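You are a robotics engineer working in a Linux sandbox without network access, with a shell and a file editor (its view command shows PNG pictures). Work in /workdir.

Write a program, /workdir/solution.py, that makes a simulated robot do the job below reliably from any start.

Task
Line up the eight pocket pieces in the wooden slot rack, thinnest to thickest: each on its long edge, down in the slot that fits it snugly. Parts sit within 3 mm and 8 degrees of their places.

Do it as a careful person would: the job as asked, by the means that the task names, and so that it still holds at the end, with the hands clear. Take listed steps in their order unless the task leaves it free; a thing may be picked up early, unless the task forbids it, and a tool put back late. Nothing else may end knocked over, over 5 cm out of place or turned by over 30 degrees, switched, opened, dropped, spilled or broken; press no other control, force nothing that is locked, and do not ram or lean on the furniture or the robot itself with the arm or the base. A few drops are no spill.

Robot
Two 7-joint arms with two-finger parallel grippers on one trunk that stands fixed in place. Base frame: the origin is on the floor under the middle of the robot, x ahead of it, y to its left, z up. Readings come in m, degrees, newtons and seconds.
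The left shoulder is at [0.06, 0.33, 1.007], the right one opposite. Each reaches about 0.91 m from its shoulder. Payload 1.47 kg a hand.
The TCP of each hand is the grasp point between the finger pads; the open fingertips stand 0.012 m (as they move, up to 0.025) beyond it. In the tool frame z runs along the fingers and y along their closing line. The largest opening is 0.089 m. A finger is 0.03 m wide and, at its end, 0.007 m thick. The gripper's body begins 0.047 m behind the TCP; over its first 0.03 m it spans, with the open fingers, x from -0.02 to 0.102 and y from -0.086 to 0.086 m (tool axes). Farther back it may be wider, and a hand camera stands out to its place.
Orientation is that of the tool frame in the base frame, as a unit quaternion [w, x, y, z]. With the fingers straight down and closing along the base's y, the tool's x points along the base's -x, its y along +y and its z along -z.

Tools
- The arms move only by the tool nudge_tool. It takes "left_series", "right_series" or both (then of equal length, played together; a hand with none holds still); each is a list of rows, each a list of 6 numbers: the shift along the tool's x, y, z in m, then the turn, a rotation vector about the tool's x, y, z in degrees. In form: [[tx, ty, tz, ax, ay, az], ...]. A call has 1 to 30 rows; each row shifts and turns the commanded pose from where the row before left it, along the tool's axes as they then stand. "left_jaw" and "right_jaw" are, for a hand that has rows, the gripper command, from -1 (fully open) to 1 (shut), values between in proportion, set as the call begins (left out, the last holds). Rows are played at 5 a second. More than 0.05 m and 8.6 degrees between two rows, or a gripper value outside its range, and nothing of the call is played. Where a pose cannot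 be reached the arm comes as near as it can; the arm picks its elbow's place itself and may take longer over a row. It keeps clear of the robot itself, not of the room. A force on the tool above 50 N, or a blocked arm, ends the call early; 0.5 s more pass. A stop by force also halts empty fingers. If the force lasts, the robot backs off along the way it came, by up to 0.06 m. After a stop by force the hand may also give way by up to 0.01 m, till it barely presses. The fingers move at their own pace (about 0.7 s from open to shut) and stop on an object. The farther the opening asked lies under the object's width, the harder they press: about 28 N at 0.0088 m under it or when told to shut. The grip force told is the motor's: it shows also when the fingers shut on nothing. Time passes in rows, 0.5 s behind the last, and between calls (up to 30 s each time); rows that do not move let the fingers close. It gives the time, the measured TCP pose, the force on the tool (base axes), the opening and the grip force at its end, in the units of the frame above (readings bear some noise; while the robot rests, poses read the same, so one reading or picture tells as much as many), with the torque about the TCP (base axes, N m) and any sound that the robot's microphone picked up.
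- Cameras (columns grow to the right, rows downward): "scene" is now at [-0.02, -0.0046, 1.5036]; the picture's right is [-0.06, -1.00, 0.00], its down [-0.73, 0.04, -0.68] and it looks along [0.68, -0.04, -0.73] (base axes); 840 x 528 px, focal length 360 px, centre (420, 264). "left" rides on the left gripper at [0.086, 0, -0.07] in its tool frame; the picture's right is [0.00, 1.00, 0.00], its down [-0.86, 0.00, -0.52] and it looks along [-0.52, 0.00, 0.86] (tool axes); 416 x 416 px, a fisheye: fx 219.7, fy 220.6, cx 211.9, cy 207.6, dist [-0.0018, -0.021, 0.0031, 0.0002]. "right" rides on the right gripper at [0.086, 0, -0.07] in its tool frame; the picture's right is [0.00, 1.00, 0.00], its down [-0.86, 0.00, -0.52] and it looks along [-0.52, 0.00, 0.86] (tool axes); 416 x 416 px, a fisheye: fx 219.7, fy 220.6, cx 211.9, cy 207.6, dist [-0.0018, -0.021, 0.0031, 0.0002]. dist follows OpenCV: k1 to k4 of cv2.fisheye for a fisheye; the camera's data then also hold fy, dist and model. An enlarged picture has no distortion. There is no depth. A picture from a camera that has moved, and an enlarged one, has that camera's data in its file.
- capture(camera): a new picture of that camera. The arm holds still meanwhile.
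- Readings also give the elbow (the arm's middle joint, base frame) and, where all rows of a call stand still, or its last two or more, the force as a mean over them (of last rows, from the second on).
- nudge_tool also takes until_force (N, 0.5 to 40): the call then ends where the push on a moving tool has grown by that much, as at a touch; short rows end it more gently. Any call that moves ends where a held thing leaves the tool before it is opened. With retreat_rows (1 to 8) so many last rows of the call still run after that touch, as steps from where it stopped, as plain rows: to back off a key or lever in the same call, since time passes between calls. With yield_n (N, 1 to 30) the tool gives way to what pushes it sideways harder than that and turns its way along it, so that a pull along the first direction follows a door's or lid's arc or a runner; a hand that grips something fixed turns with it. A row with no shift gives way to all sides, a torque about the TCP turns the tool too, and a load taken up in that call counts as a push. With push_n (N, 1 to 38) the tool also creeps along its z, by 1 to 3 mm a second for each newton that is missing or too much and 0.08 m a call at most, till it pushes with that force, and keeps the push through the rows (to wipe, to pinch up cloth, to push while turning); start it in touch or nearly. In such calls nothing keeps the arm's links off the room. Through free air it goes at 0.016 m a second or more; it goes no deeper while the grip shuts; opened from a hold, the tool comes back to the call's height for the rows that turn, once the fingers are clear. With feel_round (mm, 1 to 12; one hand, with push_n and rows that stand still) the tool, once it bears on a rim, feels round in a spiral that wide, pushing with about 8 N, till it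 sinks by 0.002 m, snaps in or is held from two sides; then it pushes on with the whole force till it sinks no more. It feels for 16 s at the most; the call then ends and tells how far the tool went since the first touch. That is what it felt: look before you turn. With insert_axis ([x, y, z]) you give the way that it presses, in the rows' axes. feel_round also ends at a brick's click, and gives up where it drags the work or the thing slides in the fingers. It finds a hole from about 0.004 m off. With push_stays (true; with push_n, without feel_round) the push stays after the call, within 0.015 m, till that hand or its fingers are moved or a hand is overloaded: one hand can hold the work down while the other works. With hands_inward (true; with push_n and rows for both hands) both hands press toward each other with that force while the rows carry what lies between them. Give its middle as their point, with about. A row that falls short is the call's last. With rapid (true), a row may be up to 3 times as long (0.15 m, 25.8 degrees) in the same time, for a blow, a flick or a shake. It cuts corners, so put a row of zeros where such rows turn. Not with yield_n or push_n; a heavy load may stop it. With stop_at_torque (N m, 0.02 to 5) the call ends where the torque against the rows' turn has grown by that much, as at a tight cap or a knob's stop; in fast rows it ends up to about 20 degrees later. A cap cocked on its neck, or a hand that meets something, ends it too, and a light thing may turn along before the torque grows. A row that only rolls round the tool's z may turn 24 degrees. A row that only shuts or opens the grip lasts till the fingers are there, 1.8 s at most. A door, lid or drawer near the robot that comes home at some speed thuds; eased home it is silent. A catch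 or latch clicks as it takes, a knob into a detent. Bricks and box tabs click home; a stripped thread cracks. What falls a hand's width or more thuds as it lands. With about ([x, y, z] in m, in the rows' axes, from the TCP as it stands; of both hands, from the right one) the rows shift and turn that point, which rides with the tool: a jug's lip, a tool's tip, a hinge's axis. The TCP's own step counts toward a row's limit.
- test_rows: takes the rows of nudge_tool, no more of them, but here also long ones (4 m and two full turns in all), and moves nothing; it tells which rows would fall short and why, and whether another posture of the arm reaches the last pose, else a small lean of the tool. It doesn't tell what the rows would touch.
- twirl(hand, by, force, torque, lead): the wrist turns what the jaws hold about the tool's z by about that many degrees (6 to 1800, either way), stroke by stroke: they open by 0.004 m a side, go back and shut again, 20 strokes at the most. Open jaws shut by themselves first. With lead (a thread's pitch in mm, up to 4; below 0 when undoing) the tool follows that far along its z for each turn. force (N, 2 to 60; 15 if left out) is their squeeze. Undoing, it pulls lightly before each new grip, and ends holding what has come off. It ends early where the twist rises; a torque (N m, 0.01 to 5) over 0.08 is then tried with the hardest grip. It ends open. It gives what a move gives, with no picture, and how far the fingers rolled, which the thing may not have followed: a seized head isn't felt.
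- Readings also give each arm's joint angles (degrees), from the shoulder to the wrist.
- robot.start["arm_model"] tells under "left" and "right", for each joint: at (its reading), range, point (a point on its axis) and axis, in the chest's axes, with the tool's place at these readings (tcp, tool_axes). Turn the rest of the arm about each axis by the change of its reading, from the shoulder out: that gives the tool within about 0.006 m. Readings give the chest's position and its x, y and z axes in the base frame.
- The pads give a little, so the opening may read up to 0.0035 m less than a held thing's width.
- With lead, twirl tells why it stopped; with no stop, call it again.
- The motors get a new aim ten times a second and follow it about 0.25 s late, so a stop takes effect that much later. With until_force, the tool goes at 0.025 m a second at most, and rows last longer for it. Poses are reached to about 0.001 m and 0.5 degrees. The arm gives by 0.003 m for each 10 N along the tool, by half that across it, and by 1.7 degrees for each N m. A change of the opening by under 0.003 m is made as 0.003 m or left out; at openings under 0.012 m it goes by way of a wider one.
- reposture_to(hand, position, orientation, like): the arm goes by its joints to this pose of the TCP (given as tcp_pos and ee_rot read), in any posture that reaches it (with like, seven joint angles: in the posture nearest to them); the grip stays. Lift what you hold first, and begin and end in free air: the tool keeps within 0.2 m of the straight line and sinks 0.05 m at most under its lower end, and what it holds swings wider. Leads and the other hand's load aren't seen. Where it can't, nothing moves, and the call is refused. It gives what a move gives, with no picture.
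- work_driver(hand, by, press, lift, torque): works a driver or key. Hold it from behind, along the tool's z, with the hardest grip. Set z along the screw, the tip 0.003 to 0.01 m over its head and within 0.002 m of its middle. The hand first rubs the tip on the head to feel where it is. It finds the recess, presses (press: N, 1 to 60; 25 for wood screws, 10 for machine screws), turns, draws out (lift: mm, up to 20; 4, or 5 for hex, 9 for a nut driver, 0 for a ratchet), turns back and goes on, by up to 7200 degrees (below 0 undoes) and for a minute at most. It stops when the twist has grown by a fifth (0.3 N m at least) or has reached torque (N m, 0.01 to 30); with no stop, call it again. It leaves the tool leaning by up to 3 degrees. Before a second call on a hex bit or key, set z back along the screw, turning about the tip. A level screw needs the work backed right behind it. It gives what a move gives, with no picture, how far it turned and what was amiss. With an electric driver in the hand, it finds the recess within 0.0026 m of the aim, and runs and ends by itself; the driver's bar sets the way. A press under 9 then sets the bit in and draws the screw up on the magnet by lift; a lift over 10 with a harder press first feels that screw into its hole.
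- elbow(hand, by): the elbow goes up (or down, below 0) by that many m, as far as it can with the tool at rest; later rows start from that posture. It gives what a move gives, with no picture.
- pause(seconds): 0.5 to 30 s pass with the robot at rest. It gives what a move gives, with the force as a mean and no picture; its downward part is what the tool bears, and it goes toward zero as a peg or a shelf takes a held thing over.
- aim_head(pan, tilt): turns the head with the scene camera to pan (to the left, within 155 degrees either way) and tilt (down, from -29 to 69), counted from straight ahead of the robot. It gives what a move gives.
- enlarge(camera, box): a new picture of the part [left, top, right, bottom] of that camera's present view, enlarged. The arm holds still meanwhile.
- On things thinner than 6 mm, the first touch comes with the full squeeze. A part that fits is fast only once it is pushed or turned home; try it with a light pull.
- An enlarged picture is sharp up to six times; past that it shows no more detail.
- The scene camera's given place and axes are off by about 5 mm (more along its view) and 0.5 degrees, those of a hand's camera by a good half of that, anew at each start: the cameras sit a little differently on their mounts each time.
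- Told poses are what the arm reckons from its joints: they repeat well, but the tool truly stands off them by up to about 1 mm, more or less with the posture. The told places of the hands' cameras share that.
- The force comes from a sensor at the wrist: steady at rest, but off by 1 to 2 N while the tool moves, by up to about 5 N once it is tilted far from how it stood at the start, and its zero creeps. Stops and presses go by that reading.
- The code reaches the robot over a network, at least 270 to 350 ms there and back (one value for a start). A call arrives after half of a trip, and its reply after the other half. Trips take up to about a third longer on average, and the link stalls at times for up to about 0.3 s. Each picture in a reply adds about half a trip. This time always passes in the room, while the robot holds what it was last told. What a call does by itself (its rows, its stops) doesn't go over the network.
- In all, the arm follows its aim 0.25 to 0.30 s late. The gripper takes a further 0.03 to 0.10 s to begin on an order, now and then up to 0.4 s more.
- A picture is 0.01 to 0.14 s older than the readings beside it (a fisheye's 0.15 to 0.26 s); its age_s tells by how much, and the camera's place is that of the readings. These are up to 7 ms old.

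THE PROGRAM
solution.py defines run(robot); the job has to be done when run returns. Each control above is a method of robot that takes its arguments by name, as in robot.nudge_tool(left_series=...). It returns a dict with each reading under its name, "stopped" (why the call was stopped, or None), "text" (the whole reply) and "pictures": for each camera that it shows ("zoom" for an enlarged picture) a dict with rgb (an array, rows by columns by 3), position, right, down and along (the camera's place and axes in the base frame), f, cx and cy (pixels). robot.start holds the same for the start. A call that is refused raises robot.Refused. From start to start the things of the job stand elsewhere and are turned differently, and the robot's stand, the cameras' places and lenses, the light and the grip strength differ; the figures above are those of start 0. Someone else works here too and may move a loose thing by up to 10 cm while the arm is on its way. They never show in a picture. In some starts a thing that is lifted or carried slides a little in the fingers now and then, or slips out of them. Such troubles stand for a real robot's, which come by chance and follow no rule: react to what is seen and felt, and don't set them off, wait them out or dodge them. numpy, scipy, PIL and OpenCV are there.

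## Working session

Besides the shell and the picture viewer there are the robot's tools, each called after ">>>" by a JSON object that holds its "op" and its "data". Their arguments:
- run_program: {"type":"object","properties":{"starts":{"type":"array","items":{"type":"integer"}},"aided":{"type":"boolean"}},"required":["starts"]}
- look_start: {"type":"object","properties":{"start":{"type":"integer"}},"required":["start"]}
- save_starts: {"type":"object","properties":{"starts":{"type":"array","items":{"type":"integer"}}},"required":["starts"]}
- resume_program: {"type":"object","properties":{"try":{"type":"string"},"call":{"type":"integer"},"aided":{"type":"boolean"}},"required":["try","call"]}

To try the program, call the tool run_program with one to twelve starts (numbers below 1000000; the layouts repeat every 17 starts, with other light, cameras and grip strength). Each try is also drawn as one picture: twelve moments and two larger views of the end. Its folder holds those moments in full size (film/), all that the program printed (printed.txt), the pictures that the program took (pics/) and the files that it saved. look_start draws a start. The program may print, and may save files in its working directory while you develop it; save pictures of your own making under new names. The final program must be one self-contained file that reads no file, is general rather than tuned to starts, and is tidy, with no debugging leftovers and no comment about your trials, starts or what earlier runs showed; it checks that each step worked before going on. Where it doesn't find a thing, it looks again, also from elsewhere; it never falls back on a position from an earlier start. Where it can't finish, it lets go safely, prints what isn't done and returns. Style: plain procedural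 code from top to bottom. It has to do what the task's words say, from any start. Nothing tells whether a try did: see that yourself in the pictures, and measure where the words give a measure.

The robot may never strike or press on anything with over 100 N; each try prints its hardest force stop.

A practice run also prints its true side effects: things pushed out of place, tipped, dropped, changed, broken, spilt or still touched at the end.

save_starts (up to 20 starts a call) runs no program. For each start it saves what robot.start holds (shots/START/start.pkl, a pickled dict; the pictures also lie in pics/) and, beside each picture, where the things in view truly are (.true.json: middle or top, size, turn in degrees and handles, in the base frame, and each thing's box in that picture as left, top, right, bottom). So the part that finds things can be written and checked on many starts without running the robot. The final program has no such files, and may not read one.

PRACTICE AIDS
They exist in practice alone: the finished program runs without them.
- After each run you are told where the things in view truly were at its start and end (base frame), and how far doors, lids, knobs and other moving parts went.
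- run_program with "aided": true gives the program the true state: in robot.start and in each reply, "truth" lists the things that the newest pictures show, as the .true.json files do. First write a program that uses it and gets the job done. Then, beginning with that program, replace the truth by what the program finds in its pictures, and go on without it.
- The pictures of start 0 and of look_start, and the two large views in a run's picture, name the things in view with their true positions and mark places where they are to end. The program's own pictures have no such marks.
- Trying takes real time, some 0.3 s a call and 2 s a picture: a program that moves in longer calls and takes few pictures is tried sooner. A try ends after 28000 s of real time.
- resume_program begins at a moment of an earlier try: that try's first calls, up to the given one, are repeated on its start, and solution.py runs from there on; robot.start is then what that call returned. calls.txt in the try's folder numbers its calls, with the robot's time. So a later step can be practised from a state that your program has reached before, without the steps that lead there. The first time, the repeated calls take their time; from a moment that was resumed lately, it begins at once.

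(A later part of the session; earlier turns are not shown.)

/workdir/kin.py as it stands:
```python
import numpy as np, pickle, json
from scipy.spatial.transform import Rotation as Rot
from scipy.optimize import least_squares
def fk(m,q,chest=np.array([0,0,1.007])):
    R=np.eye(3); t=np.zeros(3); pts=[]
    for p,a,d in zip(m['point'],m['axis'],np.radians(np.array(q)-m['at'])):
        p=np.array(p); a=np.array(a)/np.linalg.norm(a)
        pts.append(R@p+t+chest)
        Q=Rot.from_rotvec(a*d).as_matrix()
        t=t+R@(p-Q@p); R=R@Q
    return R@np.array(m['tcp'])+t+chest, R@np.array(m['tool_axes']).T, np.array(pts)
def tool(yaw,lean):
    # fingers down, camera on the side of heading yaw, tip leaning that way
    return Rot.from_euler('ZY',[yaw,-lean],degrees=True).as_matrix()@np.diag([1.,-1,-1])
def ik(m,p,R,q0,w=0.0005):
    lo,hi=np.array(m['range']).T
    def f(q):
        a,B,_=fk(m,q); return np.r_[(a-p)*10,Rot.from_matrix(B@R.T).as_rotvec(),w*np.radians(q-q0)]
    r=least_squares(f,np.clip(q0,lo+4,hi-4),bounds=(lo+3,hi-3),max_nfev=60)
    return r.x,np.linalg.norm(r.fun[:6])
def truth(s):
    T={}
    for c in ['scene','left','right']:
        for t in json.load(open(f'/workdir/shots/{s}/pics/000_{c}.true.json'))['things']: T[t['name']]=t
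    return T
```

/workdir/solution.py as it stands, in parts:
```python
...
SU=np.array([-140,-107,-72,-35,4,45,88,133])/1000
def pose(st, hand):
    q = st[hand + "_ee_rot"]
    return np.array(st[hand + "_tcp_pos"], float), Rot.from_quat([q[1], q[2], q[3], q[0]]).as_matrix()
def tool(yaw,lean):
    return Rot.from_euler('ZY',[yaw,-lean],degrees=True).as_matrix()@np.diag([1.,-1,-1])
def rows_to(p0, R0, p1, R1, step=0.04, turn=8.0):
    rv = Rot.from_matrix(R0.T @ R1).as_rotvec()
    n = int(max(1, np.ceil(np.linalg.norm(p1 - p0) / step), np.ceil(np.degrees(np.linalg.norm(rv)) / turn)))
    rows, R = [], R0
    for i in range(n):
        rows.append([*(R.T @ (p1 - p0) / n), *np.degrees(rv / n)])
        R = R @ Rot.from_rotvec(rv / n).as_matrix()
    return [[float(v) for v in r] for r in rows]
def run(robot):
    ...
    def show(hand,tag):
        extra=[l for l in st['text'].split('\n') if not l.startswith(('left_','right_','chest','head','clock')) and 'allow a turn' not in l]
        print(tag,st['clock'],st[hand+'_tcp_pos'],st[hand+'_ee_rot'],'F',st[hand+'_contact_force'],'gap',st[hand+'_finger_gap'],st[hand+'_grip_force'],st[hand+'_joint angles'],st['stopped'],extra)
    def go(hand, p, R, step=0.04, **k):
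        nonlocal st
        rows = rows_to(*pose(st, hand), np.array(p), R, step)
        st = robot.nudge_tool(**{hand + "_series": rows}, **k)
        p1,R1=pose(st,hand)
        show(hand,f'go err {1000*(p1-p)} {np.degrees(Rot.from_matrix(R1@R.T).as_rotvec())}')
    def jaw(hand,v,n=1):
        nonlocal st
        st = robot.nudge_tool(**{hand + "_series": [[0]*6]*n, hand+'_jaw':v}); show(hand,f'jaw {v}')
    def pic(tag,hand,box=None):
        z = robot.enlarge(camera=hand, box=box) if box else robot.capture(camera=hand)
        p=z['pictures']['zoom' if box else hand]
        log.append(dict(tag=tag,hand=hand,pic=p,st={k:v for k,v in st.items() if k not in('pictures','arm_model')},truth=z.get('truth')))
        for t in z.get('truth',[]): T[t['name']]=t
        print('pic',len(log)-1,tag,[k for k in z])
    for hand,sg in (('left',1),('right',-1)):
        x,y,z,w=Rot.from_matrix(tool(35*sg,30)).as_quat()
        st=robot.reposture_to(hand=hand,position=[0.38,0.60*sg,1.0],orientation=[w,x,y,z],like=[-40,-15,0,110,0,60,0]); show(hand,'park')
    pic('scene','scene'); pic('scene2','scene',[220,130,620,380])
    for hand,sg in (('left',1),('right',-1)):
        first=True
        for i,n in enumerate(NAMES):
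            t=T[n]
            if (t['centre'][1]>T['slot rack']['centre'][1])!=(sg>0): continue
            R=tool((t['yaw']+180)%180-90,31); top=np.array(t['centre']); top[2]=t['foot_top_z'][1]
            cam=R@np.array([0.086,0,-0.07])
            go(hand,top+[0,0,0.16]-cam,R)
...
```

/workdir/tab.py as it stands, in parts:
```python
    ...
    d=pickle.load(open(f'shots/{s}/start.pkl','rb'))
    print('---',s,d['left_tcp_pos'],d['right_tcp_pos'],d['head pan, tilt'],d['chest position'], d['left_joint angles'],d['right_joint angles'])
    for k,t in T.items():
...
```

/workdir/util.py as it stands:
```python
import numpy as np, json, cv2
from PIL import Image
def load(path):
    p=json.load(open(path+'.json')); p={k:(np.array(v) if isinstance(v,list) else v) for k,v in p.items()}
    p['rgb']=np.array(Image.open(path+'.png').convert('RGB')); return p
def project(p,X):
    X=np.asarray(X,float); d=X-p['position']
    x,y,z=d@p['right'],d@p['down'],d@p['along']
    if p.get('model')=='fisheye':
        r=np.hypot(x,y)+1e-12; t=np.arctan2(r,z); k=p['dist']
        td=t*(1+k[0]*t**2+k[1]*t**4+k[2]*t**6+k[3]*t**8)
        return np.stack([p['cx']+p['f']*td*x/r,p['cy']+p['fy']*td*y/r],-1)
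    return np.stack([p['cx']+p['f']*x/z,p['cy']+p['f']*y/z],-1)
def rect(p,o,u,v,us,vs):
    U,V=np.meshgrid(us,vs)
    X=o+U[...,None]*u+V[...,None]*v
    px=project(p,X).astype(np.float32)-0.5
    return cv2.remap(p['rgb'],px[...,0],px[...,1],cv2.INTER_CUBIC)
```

View /workdir/pics/m.png

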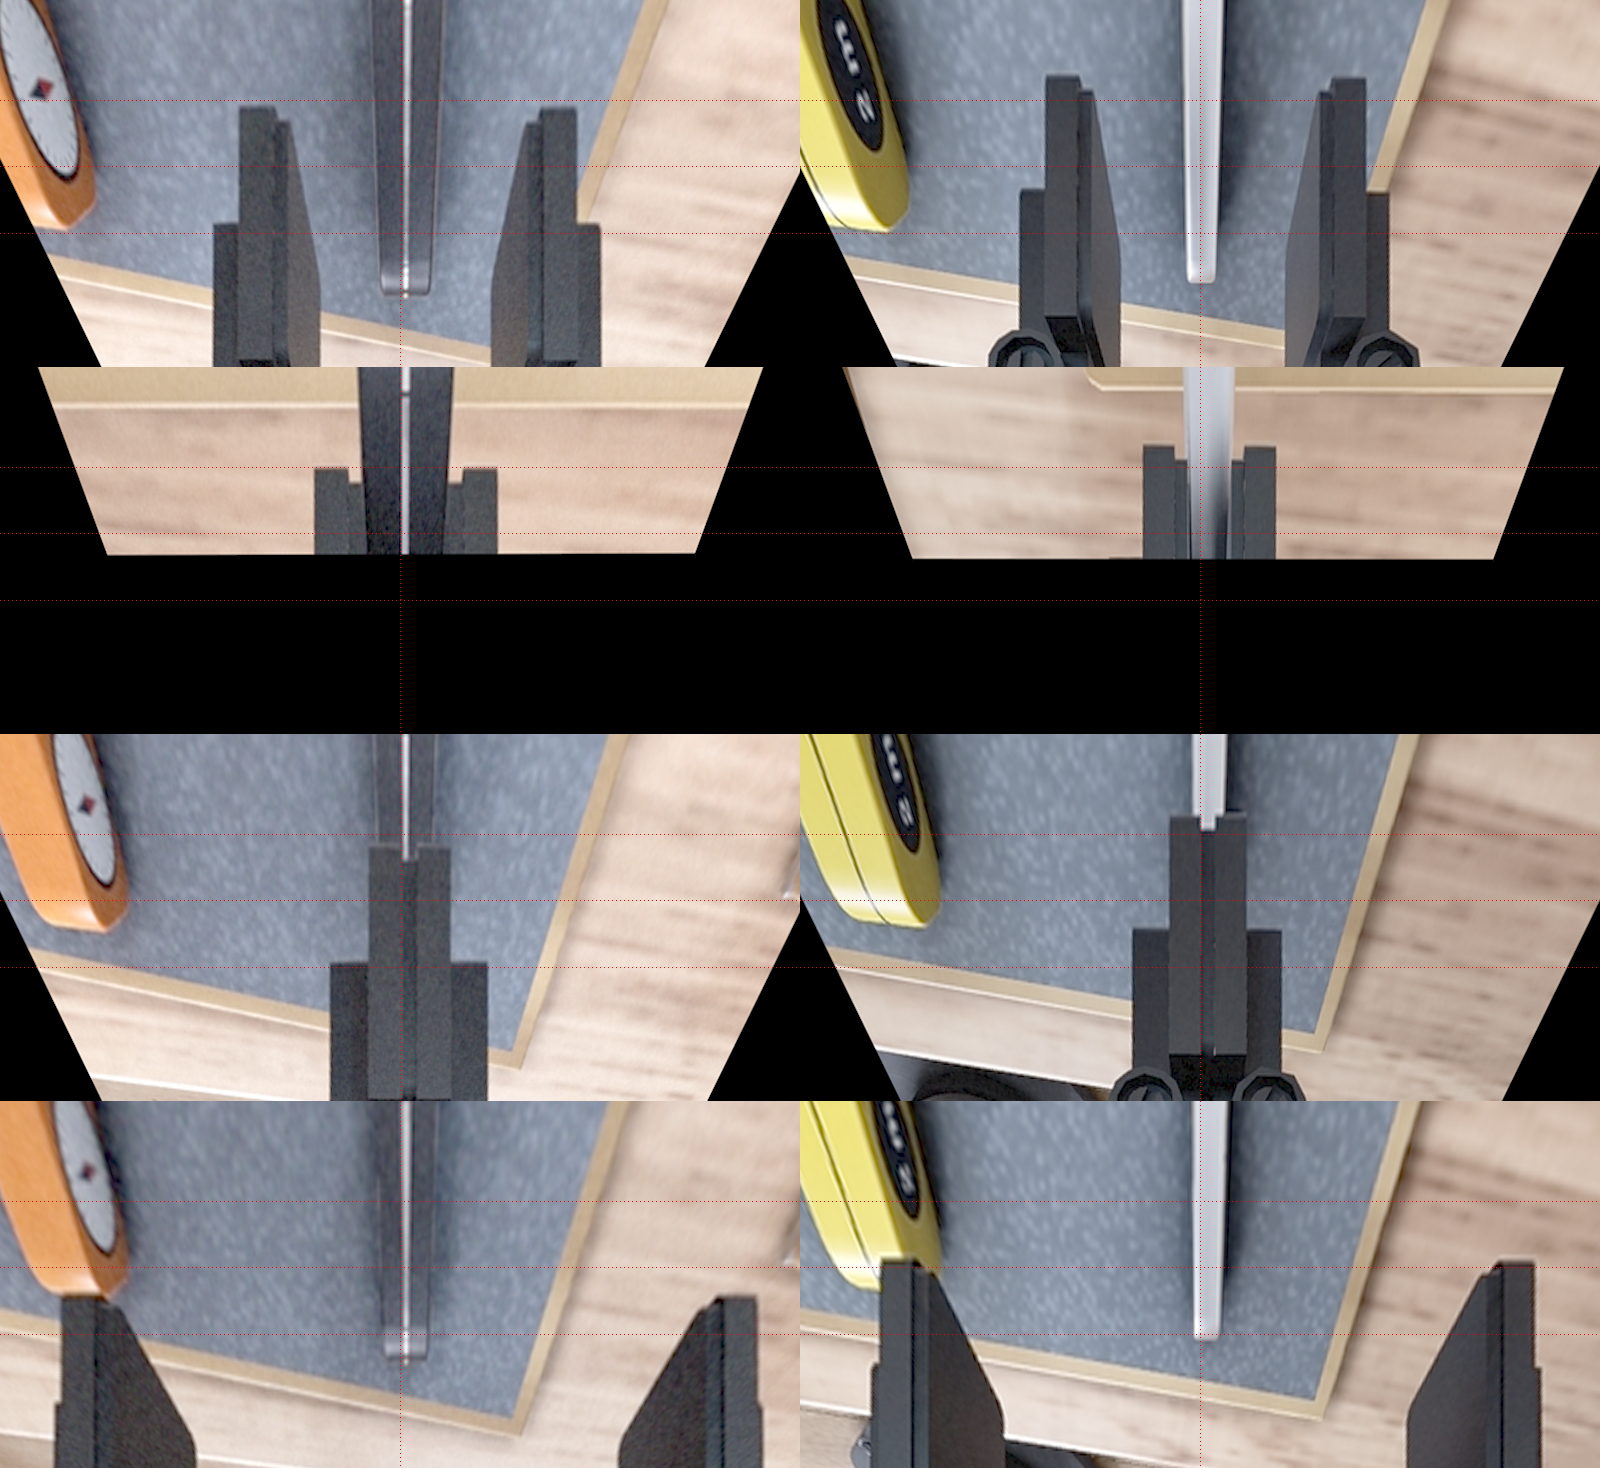

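```bash
cd /workdir; python3 - <<'E'
s=open('solution.py').read()
head=s[:s.index("    pic('scene','scene')")]
body='''    r=T['slot rack']; a=np.radians(r['yaw']); u=np.array([np.cos(a),np.sin(a),0]); yaw=(r['yaw']+180)%180-90
    rng=np.random.default_rng(0)
    for hand,sg in (('left',1),('right',-1)):
        c=np.array(r['centre'])+[0,0.06*sg,0]; c[2]=0.79
        def at(dy,lean,d):
            R=tool(yaw+dy,lean); return c+[0,0,0.16]-R@np.array([0.086,0,-0.07])+np.array(d)/1000,R
        p,R=at(0,20,[0,0,40]); x,y,z,w=Rot.from_matrix(R).as_quat()
        st=robot.reposture_to(hand=hand,position=[float(v) for v in p],orientation=[w,x,y,z],like=[-40 if sg>0 else -40,50,60,110,-50,60,0]); show(hand,'rep')
        for j in (-1,0,1):
            jaw(hand,j); pic('fing',hand,[102,118,322,338])
        cp,cR=pose(st,hand)
        for dy,lean,d in [(0,20,[0,0,0]),(0,20,[0,0,-20]),(0,20,[0,0.5,-21]),(0,20,[0,1,-22]),(0,20,[0,0.5,-23]),(0,20,[0,0,-24]),(0,20,[-40,0,-24]),(0,20,[20,0,-24]),(0,20,[20,0,-40]),(0,20,[0,40,0]),(0,20,[0,-40,0]),(30,20,[0,0,0]),(-30,20,[0,0,0]),(0,0,[0,0,0]),(0,40,[0,0,0]),(0,20,[0,0,0])]:
            p,R=at(dy,lean,d)
            st=robot.nudge_tool(**{hand+'_series':rows_to(cp,cR,p,R,0.02)}); cp,cR=p,R
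            p1,R1=pose(st,hand); show(hand,f'go err {1000*(p1-p)} {np.degrees(Rot.from_matrix(R1@R.T).as_rotvec())}')
            pic('ba',hand,[112,98,312,298]); log[-1]['cmd']=(p,R)
        go(hand,at(0,20,[0,0,80])[0],R)
        go(hand,[0.38,0.60*sg,1.0],tool(35*sg,10))
    pickle.dump(log,open('log.pkl','wb'))
'''
open('solution.py','w').write(head+body)
E
```

```text
(no output)
```

>>> {"op": "run_program", "data": {"starts": [12,29], "aided": true}}

```text
start 12: the program ran to its end; ended at 99 s after 84 calls; force stops 0; side effects: none; picture: runs/005_start12/film.png
truly, at the start (base frame, m): slot rack middle [0.609, 0.01, 0.775], turned -86.0 degrees; bottle opener middle [0.548, -0.333, 0.781], turned -82.0 degrees; key finder middle [0.643, 0.377, 0.783], turned -99.0 degrees; keyring light middle [0.637, -0.242, 0.781], turned 82.0 degrees; pocket loupe middle [0.549, 0.292, 0.783], turned -83.0 degrees; pocket compass middle [0.553, 0.382, 0.784], turned 91.0 degrees; pill case middle [0.638, -0.332, 0.782], turned -99.0 degrees; pocket tape measure middle [0.547, -0.243, 0.785], turned -87.0 degrees; pocket level middle [0.639, 0.287, 0.781], turned -97.0 degrees; line-up parts board middle [0.593, -0.287, 0.764], turned -90.0 degrees; line-up parts board middle [0.596, 0.335, 0.764], turned -93.0 degrees
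truly, at the end (base frame, m): slot rack middle [0.609, 0.01, 0.775], turned -86.0 degrees; bottle opener middle [0.548, -0.333, 0.781], turned -82.0 degrees; key finder middle [0.643, 0.377, 0.783], turned -99.0 degrees; keyring light middle [0.637, -0.242, 0.781], turned 82.0 degrees; pocket loupe middle [0.549, 0.292, 0.783], turned -83.0 degrees; pocket compass middle [0.553, 0.382, 0.784], turned 91.0 degrees; pill case middle [0.638, -0.332, 0.782], turned -99.0 degrees; pocket tape measure middle [0.547, -0.243, 0.785], turned -87.0 degrees; pocket level middle [0.639, 0.287, 0.781], turned -97.0 degrees; line-up parts board middle [0.596, 0.335, 0.764], turned -93.0 degrees; line-up parts board middle [0.593, -0.287, 0.764], turned -90.0 degrees
3336 0.6672 0.2922] [ 0.0025 -0.0557 -0.0424] 78.7 [0.5526, -0.0133, 0.8551] [-0.006, 0.984, 0.034, 0.174] F [0.1, -0.1, 0.0] gap 0.0 22.5 [17.2, 21.3, 18.2, 115.3, -33.2, 30.6, 56.1] None []
pic 31 ba ['stopped', 'text', '1.74 times; it has an f, cx and cy of its own', 'truth', 'pictures']
go err [0.4336 0.3672 0.0922] [ 0.0954 -0.0525  0.0903] 80.9 [0.5527, -0.0936, 0.8549] [-0.007, 0.984, 0.035, 0.174] F [0.1, 0.3, -0.1] gap 0.0 22.8 [8.8, 14.4, 17.8, 125.9, -29.0, 24.2, 46.1] None []
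pic 32 ba ['stopped', 'text', '1.74 times; it has an f, cx and cy of its own', 'truth', 'pictures']
go err [0.6492 0.1025 0.8922] [ 0.167  -0.076   0.0511] 83.2 [0.5625, -0.0817, 0.8557] [-0.052, 0.941, 0.288, 0.167] F [0.3, 0.3, -0.1] gap 0.0 22.8 [-8.9, 18.4, 34.3, 124.8, -17.6, 20.7, 3.7] None []
pic 33 ba ['stopped', 'text', '1.74 times; it has an f, cx and cy of its own', 'truth', 'pictures']
go err [1.0164 0.0689 0.2922] [-0.0169  0.2672 -0.1782] 86.1 [0.5589, -0.025, 0.8551] [0.04, 0.96, -0.223, 0.167] F [0.5, 0.1, -0.4] gap 0.0 22.1 [25.8, 24.2, 11.6, 107.6, -32.9, 44.0, 85.3] None []
pic 34 ba ['stopped', 'text', '1.74 times; it has an f, cx and cy of its own', 'truth', 'pictures']
go err [0.2905 0.6991 0.7   ] [0.3397 0.1266 0.1276] 88.5 [0.5235, -0.0553, 0.8807] [-0.003, 0.999, 0.036, -0.001] F [0.4, 0.0, -0.6] gap 0.0 22.3 [8.8, 19.7, 24.0, 108.2, -9.4, 53.9, 33.0] None []
pic 35 ba ['stopped', 'text', '1.74 times; it has an f, cx and cy of its own', 'truth', 'pictures']
go err [0.3338 0.3568 0.3028] [ 0.1757 -0.0189  0.2107] 91.0 [0.5885, -0.0511, 0.8414] [-0.014, 0.939, 0.034, 0.342] F [0.0, 0.2, -0.2] gap 0.0 23.0 [33.8, 22.3, -8.1, 119.1, -83.2, 11.5, 102.4] None []
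pic 36 ba ['stopped', 'text', '1.74 times; it has an f, cx and cy of its own', 'truth', 'pictures']
go err [ 0.0336  0.6672 -0.1078] [ 0.2194  0.1975 -0.0051] 93.0 [0.5523, -0.0533, 0.8547] [-0.008, 0.985, 0.034, 0.172] F [0.1, 0.2, -0.2] gap 0.0 23.0 [16.9, 17.4, 14.1, 121.0, -28.7, 26.8, 49.8] None []
pic 37 ba ['stopped', 'text', '1.74 times; it has an f, cx and cy of its own', 'truth', 'pictures']
go err [-0.4664  0.2672  0.3922] [-0.3359 -0.0675 -0.102 ] 95.0 [0.5518, -0.0537, 0.9352] [-0.003, 0.984, 0.034, 0.174] F [0.3, 0.2, -0.5] gap 0.0 22.9 [15.1, 9.2, 17.3, 117.5, -20.2, 37.5, 42.2] None []
go err [ 2.1 -1.4 -1.4] [ 0.2135 -0.0432  0.4398] 98.9 [0.3821, -0.6014, 0.9986] [0.024, 0.951, -0.296, 0.083] F [0.5, 0.1, -0.3] gap 0.0 22.4 [-14.6, -19.4, -23.6, 132.4, -8.4, 55.8, 1.0] None []

start 29: the program ran to its end; ended at 104 s after 84 calls; force stops 0; side effects: none; picture: runs/005_start29/film.png
truly, at the start (base frame, m): slot rack middle [0.609, 0.01, 0.775], turned -86.0 degrees; bottle opener middle [0.548, -0.333, 0.781], turned -82.0 degrees; key finder middle [0.643, 0.377, 0.783], turned -99.0 degrees; keyring light middle [0.637, -0.242, 0.781], turned 82.0 degrees; pocket loupe middle [0.549, 0.292, 0.783], turned -83.0 degrees; pocket compass middle [0.553, 0.382, 0.784], turned 91.0 degrees; pill case middle [0.638, -0.332, 0.782], turned -99.0 degrees; pocket tape measure middle [0.547, -0.243, 0.785], turned -87.0 degrees; pocket level middle [0.639, 0.287, 0.781], turned -97.0 degrees; line-up parts board middle [0.596, 0.335, 0.764], turned -93.0 degrees; line-up parts board middle [0.593, -0.287, 0.764], turned -90.0 degrees
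truly, at the end (base frame, m): slot rack middle [0.539, 0.009, 0.775], turned -91.0 degrees; bottle opener middle [0.548, -0.333, 0.781], turned -82.0 degrees; key finder middle [0.643, 0.377, 0.783], turned -99.0 degrees; keyring light middle [0.637, -0.242, 0.781], turned 82.0 degrees; pocket loupe middle [0.549, 0.292, 0.783], turned -83.0 degrees; pocket compass middle [0.553, 0.382, 0.784], turned 91.0 degrees; pill case middle [0.638, -0.332, 0.782], turned -99.0 degrees; pocket tape measure middle [0.547, -0.243, 0.785], turned -87.0 degrees; pocket level middle [0.639, 0.287, 0.781], turned -97.0 degrees; line-up parts board middle [0.596, 0.335, 0.764], turned -93.0 degrees; line-up parts board middle [0.593, -0.287, 0.764], turned -90.0 degrees
3078] [ 0.0099  0.3031 -0.1569] 83.6 [0.5525, -0.014, 0.8545] [-0.006, 0.985, 0.033, 0.171] F [-0.5, 0.0, 0.2] gap 0.0 20.1 [15.0, 21.7, 20.7, 115.0, -34.0, 31.4, 56.5] None []
pic 31 ba ['stopped', 'text', '1.74 times; it has an f, cx and cy of its own', 'truth', 'pictures']
go err [-0.5664 -0.1328  0.2922] [ 0.1027  0.3063 -0.0243] 85.8 [0.5517, -0.0941, 0.8551] [-0.007, 0.985, 0.034, 0.171] F [-0.2, -0.4, 0.6] gap 0.0 20.5 [6.2, 14.5, 20.4, 125.8, -29.5, 24.9, 46.4] None []
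pic 32 ba ['stopped', 'text', '1.74 times; it has an f, cx and cy of its own', 'truth', 'pictures']
go err [ 0.5492 -0.3975  0.1922] [-0.0978  0.3359  0.1303] 88.2 [0.5624, -0.0822, 0.855] [-0.051, 0.942, 0.289, 0.163] F [-0.3, -0.1, 0.6] gap 0.0 20.7 [-8.4, 18.4, 33.8, 124.6, -16.8, 21.3, 2.9] None []
pic 33 ba ['stopped', 'text', '1.74 times; it has an f, cx and cy of its own', 'truth', 'pictures']
go err [ 0.0164 -0.4311  0.2922] [-0.0303  0.3863  0.0372] 91.3 [0.5579, -0.0255, 0.8551] [0.04, 0.96, -0.221, 0.166] F [-0.1, -0.1, 0.7] gap 0.0 20.5 [26.2, 24.0, 11.2, 107.8, -32.6, 43.9, 85.0] None []
pic 34 ba ['stopped', 'text', '1.74 times; it has an f, cx and cy of its own', 'truth', 'pictures']
go err [-0.2095  0.4991  0.2   ] [-0.008   0.2291  0.2422] 93.9 [0.523, -0.0555, 0.8802] [0.0, 0.999, 0.037, -0.002] F [-0.1, 0.2, 0.1] gap 0.0 19.9 [9.5, 19.7, 23.3, 108.1, -9.4, 54.2, 33.0] None []
pic 35 ba ['stopped', 'text', '1.74 times; it has an f, cx and cy of its own', 'truth', 'pictures']
go err [-0.6662  0.2568 -0.4972] [-0.0484  0.228   0.1313] 96.4 [0.5875, -0.0512, 0.8406] [-0.012, 0.94, 0.034, 0.34] F [-0.6, -0.4, 1.0] gap 0.0 19.9 [34.3, 22.2, -8.5, 119.3, -82.2, 11.7, 101.5] None []
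pic 36 ba ['stopped', 'text', '1.74 times; it has an f, cx and cy of its own', 'truth', 'pictures']
go err [-0.4664 -0.6328 -0.2078] [-0.1103 -0.0597 -0.0622] 98.4 [0.5518, -0.0546, 0.8546] [-0.005, 0.984, 0.034, 0.174] F [-0.5, -0.2, 0.4] gap 0.0 20.3 [17.4, 17.1, 13.5, 121.3, -28.9, 26.7, 49.9] None []
pic 37 ba ['stopped', 'text', '1.74 times; it has an f, cx and cy of its own', 'truth', 'pictures']
go err [-0.3664  0.4672 -0.0078] [ 0.1067  0.1936 -0.025 ] 100.4 [0.5519, -0.0535, 0.9348] [-0.007, 0.985, 0.034, 0.172] F [0.0, -0.1, 0.4] gap 0.0 20.5 [15.3, 9.2, 16.9, 117.5, -19.4, 37.5, 41.5] None []
go err [ 1.6 -0.6  0.5] [0.385  0.0224 0.1196] 104.3 [0.3816, -0.6006, 1.0005] [0.023, 0.951, -0.299, 0.082] F [0.0, 0.2, 0.4] gap 0.0 20.4 [-14.6, -19.6, -23.6, 132.1, -8.4, 56.4, 1.3] None []
```

```bash
cd /workdir; cat > ba.py <<'E'
from util import *; from mont import *
from scipy.spatial.transform import Rotation as Rot
from scipy.optimize import least_squares
from scipy.ndimage import gaussian_filter1d
np.set_printoptions(precision=2,suppress=True,linewidth=200)
TH=np.arange(8,24,2)/1000; SU=np.array([-140,-107,-72,-35,4,45,88,133])/1000
def pose(st, hand):
    q = st[hand + "_ee_rot"]
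    return np.array(st[hand + "_tcp_pos"], float), Rot.from_quat([q[1], q[2], q[3], q[0]]).as_matrix()
def model(play=0.0014,L=0.0608):
    P,N=[],[]
    for u,t in zip(SU,TH):
        w=(t+play)/2
        for s in(-1,1):
            for v in np.linspace(-0.026,0.026,9): P.append([u+s*w,v,0]);N.append([s,0,0])
            for a in(-0.5,0,0.5): P.append([u+a*w,s*L/2,0]);N.append([0,s,0])
    return np.array(P),np.array(N,float)
def edges(pic,P,N,T,reach):
    s=np.arange(-reach,reach+1e-9,0.0001); t=np.linspace(-0.0015,0.0015,7)
    X=P[:,None,None]+s[None,:,None,None]*N[:,None,None]+t[None,None,:,None]*T[:,None,None]
    px=(project(pic,X)-0.5).astype(np.float32).reshape(len(P),-1,2)
    ok=((px>1)&(px<414)).all((1,2))
    g=cv2.remap(pic['rgb'].astype(np.float32),px[...,0],px[...,1],cv2.INTER_LINEAR).reshape(len(P),len(s),len(t),3).mean(2)[...,:2].mean(-1)
    d=gaussian_filter1d(g,2.5,axis=1,order=1)
    k=d[:,1:-1].argmax(1)+1; i=np.arange(len(P)); a,b,c=d[i,k-1],d[i,k],d[i,k+1]
    off=s[k]+0.0001*np.clip(0.5*(a-c)/(a-2*b+c-1e-9),-1,1)
    return P+off[:,None]*N, ok&(b>1.5)
def camR(c): return np.stack([c['right'],c['down'],c['along']],1)
def fit(pic,o,R):
    P,N=model(); T=np.cross([0,0,1],N)
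    for reach in(0.006,0.003,0.0015,0.001):
        Q,ok=edges(pic,o+P@R.T,N@R.T,T@R.T,reach); r=Q-pic['position']
        def res(x):
            R2=Rot.from_rotvec(x[3:]/100).as_matrix()@R; n=np.cross(r,T@R2.T); n/=np.linalg.norm(n,axis=1)[:,None]
            return (1000*((o+x[:3]/1000+P@R2.T-pic['position'])*n).sum(1))[ok]
        f=least_squares(lambda x:np.r_[res(x),0.02*x],np.zeros(6),loss='cauchy',f_scale=reach*100); x=f.x
        o=o+x[:3]/1000; R=Rot.from_rotvec(x[3:]/100).as_matrix()@R
    e=res(x); good=ok.copy(); good[ok]=abs(e)<0.25
    return o,R,r@camR(pic),good,np.median(abs(e))
if __name__=='__main__':
  for run in sys.argv[1:]:
    L=pickle.load(open(run+'/log.pkl','rb'))
    print([ (i,[t['centre'] for t in l['truth'] if t['name']=='slot rack']) for i,l in enumerate(L)][:6])
    for hand in('left','right'):
        D=[]
        for l in L:
            if l['tag']!='ba' or l['hand']!=hand: continue
            t=[t for t in l['truth'] if t['name']=='slot rack']
            if t: t0=t[0]
            R=Rot.from_euler('z',t0['yaw'],degrees=True).as_matrix(); o=np.array(t0['centre'])+[0,0,0.015]+R[:,1]*0.0075
            o,R,r,good,e=fit(l['pic'],o,R); D.append((l,o,R,r,good))
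        M=np.array([[0,-0.5175*0-0.8557,-0.5175],[1,0,0],[0,-0.5175,0.8557]]); M=Rot.from_matrix(M).as_matrix(); m=np.array([0.086,0,-0.07])
        for mode in('cam','tcp','cmd'):
            def cam(l):
                if mode=='cam': return l['pic']['position'],camR(l['pic'])
                p,R=pose(l['st'],hand) if mode=='tcp' else l['cmd']
                return p+R@m,R@M
            o0,R0=D[0][1:3]
            def res(x):
                P,N=model(0.0014+x[12]/1000,0.0608+x[13]/1000); T=np.cross([0,0,1],N)
                R2=Rot.from_rotvec(np.radians(x[3:6])).as_matrix()@R0; out=[]
                for l,_,_,r,good in D:
                    c,C=cam(l); c=c+C@x[6:9]/1000; C=C@Rot.from_rotvec(np.radians(x[9:12])).as_matrix()
                    n=np.cross(r@C.T,T@R2.T); n/=np.linalg.norm(n,axis=1)[:,None]
                    out.append((1000*((o0+x[:3]/1000+P@R2.T-c)*n).sum(1))[good])
                return out
            f=least_squares(lambda x:np.concatenate(res(x)),np.zeros(14))
            print(hand,mode,'rms %.3f'%f.fun.std(),'rack',o0*1000+f.x[:3],'cam',f.x[6:9],f.x[9:12],'dims',f.x[12:],'n',D[0][4].sum())
E
python3 ba.py runs/005_start12 runs/005_start29
```

```text
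[(0, [[0.609, 0.01, 0.775]]), (1, [[0.609, 0.01, 0.775]]), (2, [[0.609, 0.01, 0.775]]), (3, [[0.609, 0.01, 0.775]]), (4, [[0.609, 0.01, 0.775]]), (5, [[0.609, 0.01, 0.775]])]
left cam rms 0.203 rack [617.19  10.51 789.48] cam [-2.03 -1.64  5.05] [ 0.11  0.34 -0.14] dims [-0.18 -0.6 ] n 94
left tcp rms 0.211 rack [616.64  10.08 789.61] cam [ 0.53 -1.27  4.71] [ 0.17 -0.34  0.05] dims [-0.18 -0.42] n 94
left cmd rms 0.364 rack [617.69  11.64 789.79] cam [-2.15 -2.98  4.5 ] [-0.27  0.45 -0.05] dims [-0.18 -0.6 ] n 94
right cam rms 0.119 rack [616.31  10.68 788.68] cam [-1.5  -0.2  -5.47] [-0.05  0.17 -0.31] dims [-0.1  -0.52] n 82
right tcp rms 0.183 rack [616.22   9.88 789.81] cam [-0.51  0.   -6.13] [-0.12  0.13 -0.45] dims [-0.1  -0.44] n 82
right cmd rms 0.349 rack [616.33  10.37 788.86] cam [-1.43 -1.18 -5.82] [-0.31  0.1  -0.43] dims [-0.1 -0.2] n 82
[(0, [[0.609, 0.01, 0.775]]), (1, [[0.609, 0.01, 0.775]]), (2, [[0.609, 0.01, 0.775]]), (3, [[0.609, 0.01, 0.775]]), (4, [[0.539, 0.009, 0.775]]), (5, [[0.539, 0.009, 0.775]])]
left cam rms 6.329 rack [556.07   8.34 806.98] cam [ -0.78 -19.36 -12.21] [-7.33  0.09 -0.01] dims [ -0.45 -14.7 ] n 74
left tcp rms 6.355 rack [555.19   8.18 808.06] cam [ -1.  -19.2 -13. ] [-7.29  0.25  0.07] dims [ -0.43 -14.68] n 74
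left cmd rms 6.362 rack [554.31   9.35 807.2 ] cam [ -1.71 -18.42 -12.41] [-7.22  0.18  0.08] dims [ -0.46 -14.79] n 74
right cam rms 0.128 rack [547.21   8.44 788.52] cam [-0.71  0.02  1.86] [0.16 0.3  0.07] dims [-0.05 -0.53] n 81
right tcp rms 0.170 rack [547.05   9.03 789.34] cam [-0.48 -0.02  1.53] [0.31 0.23 0.21] dims [-0.04 -0.4 ] n 81
right cmd rms 0.371 rack [547.26   8.95 789.24] cam [-1.76 -0.74  1.45] [ 0.06  0.69 -0.04] dims [-0.06 -0.65] n 81
```

```bash
cd /workdir; cat > fg.py <<'E'
from ba import *
M=Rot.from_matrix(np.array([[0,-0.8557,-0.5175],[1,0,0],[0,-0.5175,0.8557]])).as_matrix(); m=np.array([0.086,0,-0.07])
CAL={('12','left'):([-2.03,-1.64,5.05],[0.11,0.34,-0.14]),('12','right'):([-1.5,-0.2,-5.47],[-0.05,0.17,-0.31]),('29','right'):([-0.71,0.02,1.86],[0.16,0.3,0.07])}
for run in ['runs/004_start12','runs/005_start12','runs/005_start29']:
    L=pickle.load(open(run+'/log.pkl','rb'))
    for l in L:
        key=(run[-2:],l['hand'])
        if l['tag'] not in('fing','hoverz','open','shut','pre') or key not in CAL: continue
        dt,dr=CAL[key]; C=M@Rot.from_rotvec(np.radians(dr)).as_matrix()
        pic=dict(l['pic'],position=m+M@np.array(dt)/1000,right=C[:,0],down=C[:,1],along=C[:,2])
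        g=l['st'][l['hand']+'_finger_gap']
        zt=0.008 if g>0.08 else 0.021
        out=[]
        for s in(-1,1):
            P=np.array([[0.015,s*(g/2+0.007),zt-d] for d in(0.004,0.007,0.010)]); N=np.array([[0,s,0.]]*3); T=np.array([[0,0,1.]]*3)
            Q,ok=edges(pic,P,N,T,0.003); y=np.median(Q[:,1])
            Q,ok=edges(pic,np.array([[0.015,y-s*0.0025,zt]]),np.array([[0,0,1.]]),np.array([[0,1.,0]]),0.006)
            out+=[y*1000,Q[0,2]*1000]
        print(key,l['tag'],g,'mid %.2f half-gap/2 %.2f'%((out[0]+out[2])/2,(out[2]-out[0])/2-g*500),'tips %.2f %.2f'%(out[1],out[3]))
E
python3 fg.py
```

```text
('12', 'left') pre 0.0356 mid -0.47 half-gap/2 7.21 tips 22.61 22.65
('12', 'left') hoverz 0.014 mid -0.51 half-gap/2 6.54 tips 23.40 23.36
('12', 'left') shut 0.0 mid -0.51 half-gap/2 6.09 tips 22.10 22.09
('12', 'left') open 0.0888 mid -0.44 half-gap/2 7.21 tips 10.57 10.45
('12', 'right') pre 0.036 mid 0.10 half-gap/2 7.06 tips 22.37 22.30
('12', 'right') hoverz 0.008 mid 0.07 half-gap/2 6.51 tips 22.87 22.84
('12', 'right') shut 0.0 mid 0.09 half-gap/2 6.13 tips 22.06 21.96
('12', 'right') open 0.0888 mid 0.13 half-gap/2 7.21 tips 10.17 10.28
('12', 'left') fing 0.0888 mid -0.46 half-gap/2 7.30 tips 10.55 10.39
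('12', 'left') fing 0.0448 mid -0.47 half-gap/2 7.10 tips 21.68 21.67
('12', 'left') fing 0.0 mid -0.50 half-gap/2 6.04 tips 22.47 22.52
('12', 'right') fing 0.0888 mid 0.11 half-gap/2 7.21 tips 10.14 10.12
('12', 'right') fing 0.044 mid 0.11 half-gap/2 7.17 tips 21.59 21.54
('12', 'right') fing 0.0 mid 0.09 half-gap/2 6.07 tips 22.29 22.14
('29', 'right') fing 0.0888 mid -0.23 half-gap/2 7.27 tips 9.93 10.39
('29', 'right') fing 0.0448 mid -0.25 half-gap/2 6.99 tips 21.80 21.67
('29', 'right') fing 0.0 mid -0.26 half-gap/2 6.01 tips 22.39 22.39
```

```bash
cd /workdir; grep -v "^pic" runs/005_start12/printed.txt | sed -E 's/.*\] ([0-9.]+) (\[[^]]*\]) \[[^]]*\] F.* gap [0-9.]+ [0-9.]+ /\1 \2 /' | cut -c1-150 | sed -n '1,4p;7,8p;20,25p'; python3 - <<'E'
import sys; sys.path.insert(0,'/workdir')
from kin import *
np.set_printoptions(precision=0,suppress=True,linewidth=200)
d=pickle.load(open('/workdir/shots/0/start.pkl','rb')); m=d['arm_model']['right']
q0=np.array([-40,40,50,115,-45,55,40.])
for P in [(0.47,-0.33),(0.5,-0.15),(0.5,-0.45),(0.6,-0.3),(0.75,-0.3),(0.75,-0.45),(0.55,0.0),(0.55,0.18),(0.66,0.1),(0.7,0.0)]:
    for lean in (10,20,30):
        R=tool(0,lean); q,e=ik(m,np.array([*P,0.81]),R,q0)
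        print(P,lean,q,round(e,3),fk(m,q)[2][3]*1000)
E
```

```text
park 3.3 [0.3797, 0.6004, 1.0] [-0.076, 0.921, 0.291, 0.247] F [0.0, 0.4, 0.2] gap 0.0888 0.1 [-76.0, -35.7, 33.1, 149.1, 39.8, 37.2, -35.0] None []
park 7.6 [0.3798, -0.5999, 1.0002] [0.078, 0.921, -0.29, 0.248] F [0.1, -0.1, -0.2] gap 0.0888 0.1 [-1.3, -38.4, -38.5, 149.6, -36.8, 35.5, 20.8] None
rep 10.6 [0.5525, 0.0655, 0.8949] [-0.008, 0.984, 0.036, 0.174] F [-0.4, 0.2, -0.1] gap 0.0888 0.1 [13.6, 12.8, 18.0, 119.5, -27.7, 34.8, 55.9] None [
jaw -1 11.8 [0.5525, 0.066, 0.8952] [-0.008, 0.984, 0.036, 0.174] F [-0.4, 0.3, 0.0] gap 0.0888 0.1 [13.5, 12.7, 18.0, 119.5, -27.7, 34.7, 55.8] None 
17.6 [0.5521, 0.0656, 0.8547] [14.7, 17.0, 16.0, 121.1, -32.3, 29.3, 59.7] None []
19.4 [0.5522, 0.0662, 0.8343] [15.6, 19.3, 14.5, 121.4, -35.1, 26.9, 62.2] None []
43.5 [0.5223, 0.064, 0.8796] [7.4, 18.9, 24.6, 109.6, -9.4, 53.5, 40.4] None []
45.8 [0.5878, 0.0679, 0.8412] [29.3, 21.0, -2.1, 120.3, -80.5, 18.8, 105.3] None []
47.9 [0.5528, 0.0657, 0.856] [15.8, 16.8, 14.8, 121.0, -31.3, 29.3, 59.0] None []
49.6 [0.5511, 0.0664, 0.9334] [14.1, 8.8, 17.9, 117.8, -22.6, 39.4, 50.9] None []
53.7 [0.38, 0.5997, 1.0009] [-13.8, -20.2, -24.1, 132.5, -9.3, 56.5, 2.2] None []
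rep 55.9 [0.5519, -0.0531, 0.8939] [-0.005, 0.984, 0.035, 0.174] F [0.4, 0.2, -0.2] gap 0.0888 0.1 [10.0, 13.5, 22.0, 119.7, -26.6, 32.4, 47.4] None [
(0.47, -0.33) 10 [-62.   1.  62. 150.  -3.  20.   2.] 0.0 [ 116. -337. 1299.]
(0.47, -0.33) 20 [-94.  16.  84. 152. -63.  13.  47.] 0.0 [ 106. -421. 1287.]
(0.47, -0.33) 30 [ -94.   22.   81.  150. -107.   13.   85.] 0.0 [ 103. -452. 1275.]
(0.5, -0.15) 10 [-39.  24.  61. 132. -46.  34.  57.] 0.0 [ 200. -383. 1264.]
(0.5, -0.15) 20 [-36.  18.  56. 138. -62.  23.  73.] 0.0 [ 183. -364. 1276.]
(0.5, -0.15) 30 [-39.  19.  59. 139. -91.  24.  99.] 0.0 [ 183. -372. 1275.]
(0.5, -0.45) 10 [-69.  13.  51. 140. -17.  24.  -4.] 0.0 [ 134. -408. 1285.]
(0.5, -0.45) 20 [-75.  12.  55. 147. -17.   7.  -6.] 0.0 [ 124. -407. 1287.]
(0.5, -0.45) 30 [-67.  13.  38. 151. -45. -10.  15.] 0.0 [ 132. -415. 1283.]
(0.6, -0.3) 10 [-50.  36.  57. 118. -49.  40.  37.] 0.0 [ 218. -452. 1227.]
(0.6, -0.3) 20 [-56.  36.  59. 125. -67.  30.  51.] 0.0 [ 205. -465. 1229.]
(0.6, -0.3) 30 [-52.  30.  50. 128. -89.  17.  72.] 0.0 [ 201. -444. 1243.]
(0.75, -0.3) 10 [-22.  52.  35.  77. -36.  51.  21.] 0.0 [ 311. -396. 1152.]
(0.75, -0.3) 20 [-28.  49.  38.  89. -48.  36.  31.] 0.0 [ 295. -416. 1167.]
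(0.75, -0.3) 30 [-31.  48.  38.  96. -66.  24.  47.] 0.0 [ 286. -429. 1173.]
(0.75, -0.45) 10 [-33.  54.  34.  73. -32.  52.   6.] 0.0 [ 297. -447. 1143.]
(0.75, -0.45) 20 [-39.  50.  37.  86. -39.  35.  11.] 0.0 [ 276. -465. 1161.]
(0.75, -0.45) 30 [-43.  49.  36.  95. -50.  19.  20.] 0.0 [ 263. -477. 1167.]
(0.55, 0.0) 10 [ -8.  42.  51. 104. -51.  50.  68.] 0.0 [ 284. -319. 1202.]
(0.55, 0.0) 20 [ -7.  38.  49. 110. -65.  43.  81.] 0.0 [ 272. -317. 1216.]
(0.55, 0.0) 30 [ -7.  37.  49. 115. -82.  41.  97.] 0.0 [ 266. -316. 1221.]
(0.55, 0.18) 10 [ 29.  59.  35.  64. -42.  62.  67.] 0.0 [ 285. -173. 1123.]
(0.55, 0.18) 20 [ 24.  57.  41.  73. -60.  58.  80.] 0.0 [ 289. -189. 1135.]
(0.55, 0.18) 30 [ 24.  55.  42.  80. -74.  56.  92.] 0.0 [ 286. -194. 1145.]
(0.66, 0.1) 10 [ 23.  66.  34.  49. -41.  66.  52.] 0.0 [ 312. -193. 1086.]
(0.66, 0.1) 20 [ 16.  61.  39.  65. -57.  56.  65.] 0.0 [ 315. -220. 1114.]
(0.66, 0.1) 30 [ 14.  58.  40.  75. -72.  50.  79.] 0.0 [ 313. -232. 1129.]
(0.7, 0.0) 10 [  7.  62.  40.  61. -46.  62.  48.] 0.0 [ 331. -262. 1111.]
(0.7, 0.0) 20 [  4.  56.  39.  75. -56.  50.  59.] 0.0 [ 323. -280. 1137.]
(0.7, 0.0) 30 [  1.  54.  40.  83. -73.  43.  74.] 0.0 [ 319. -292. 1148.]
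```

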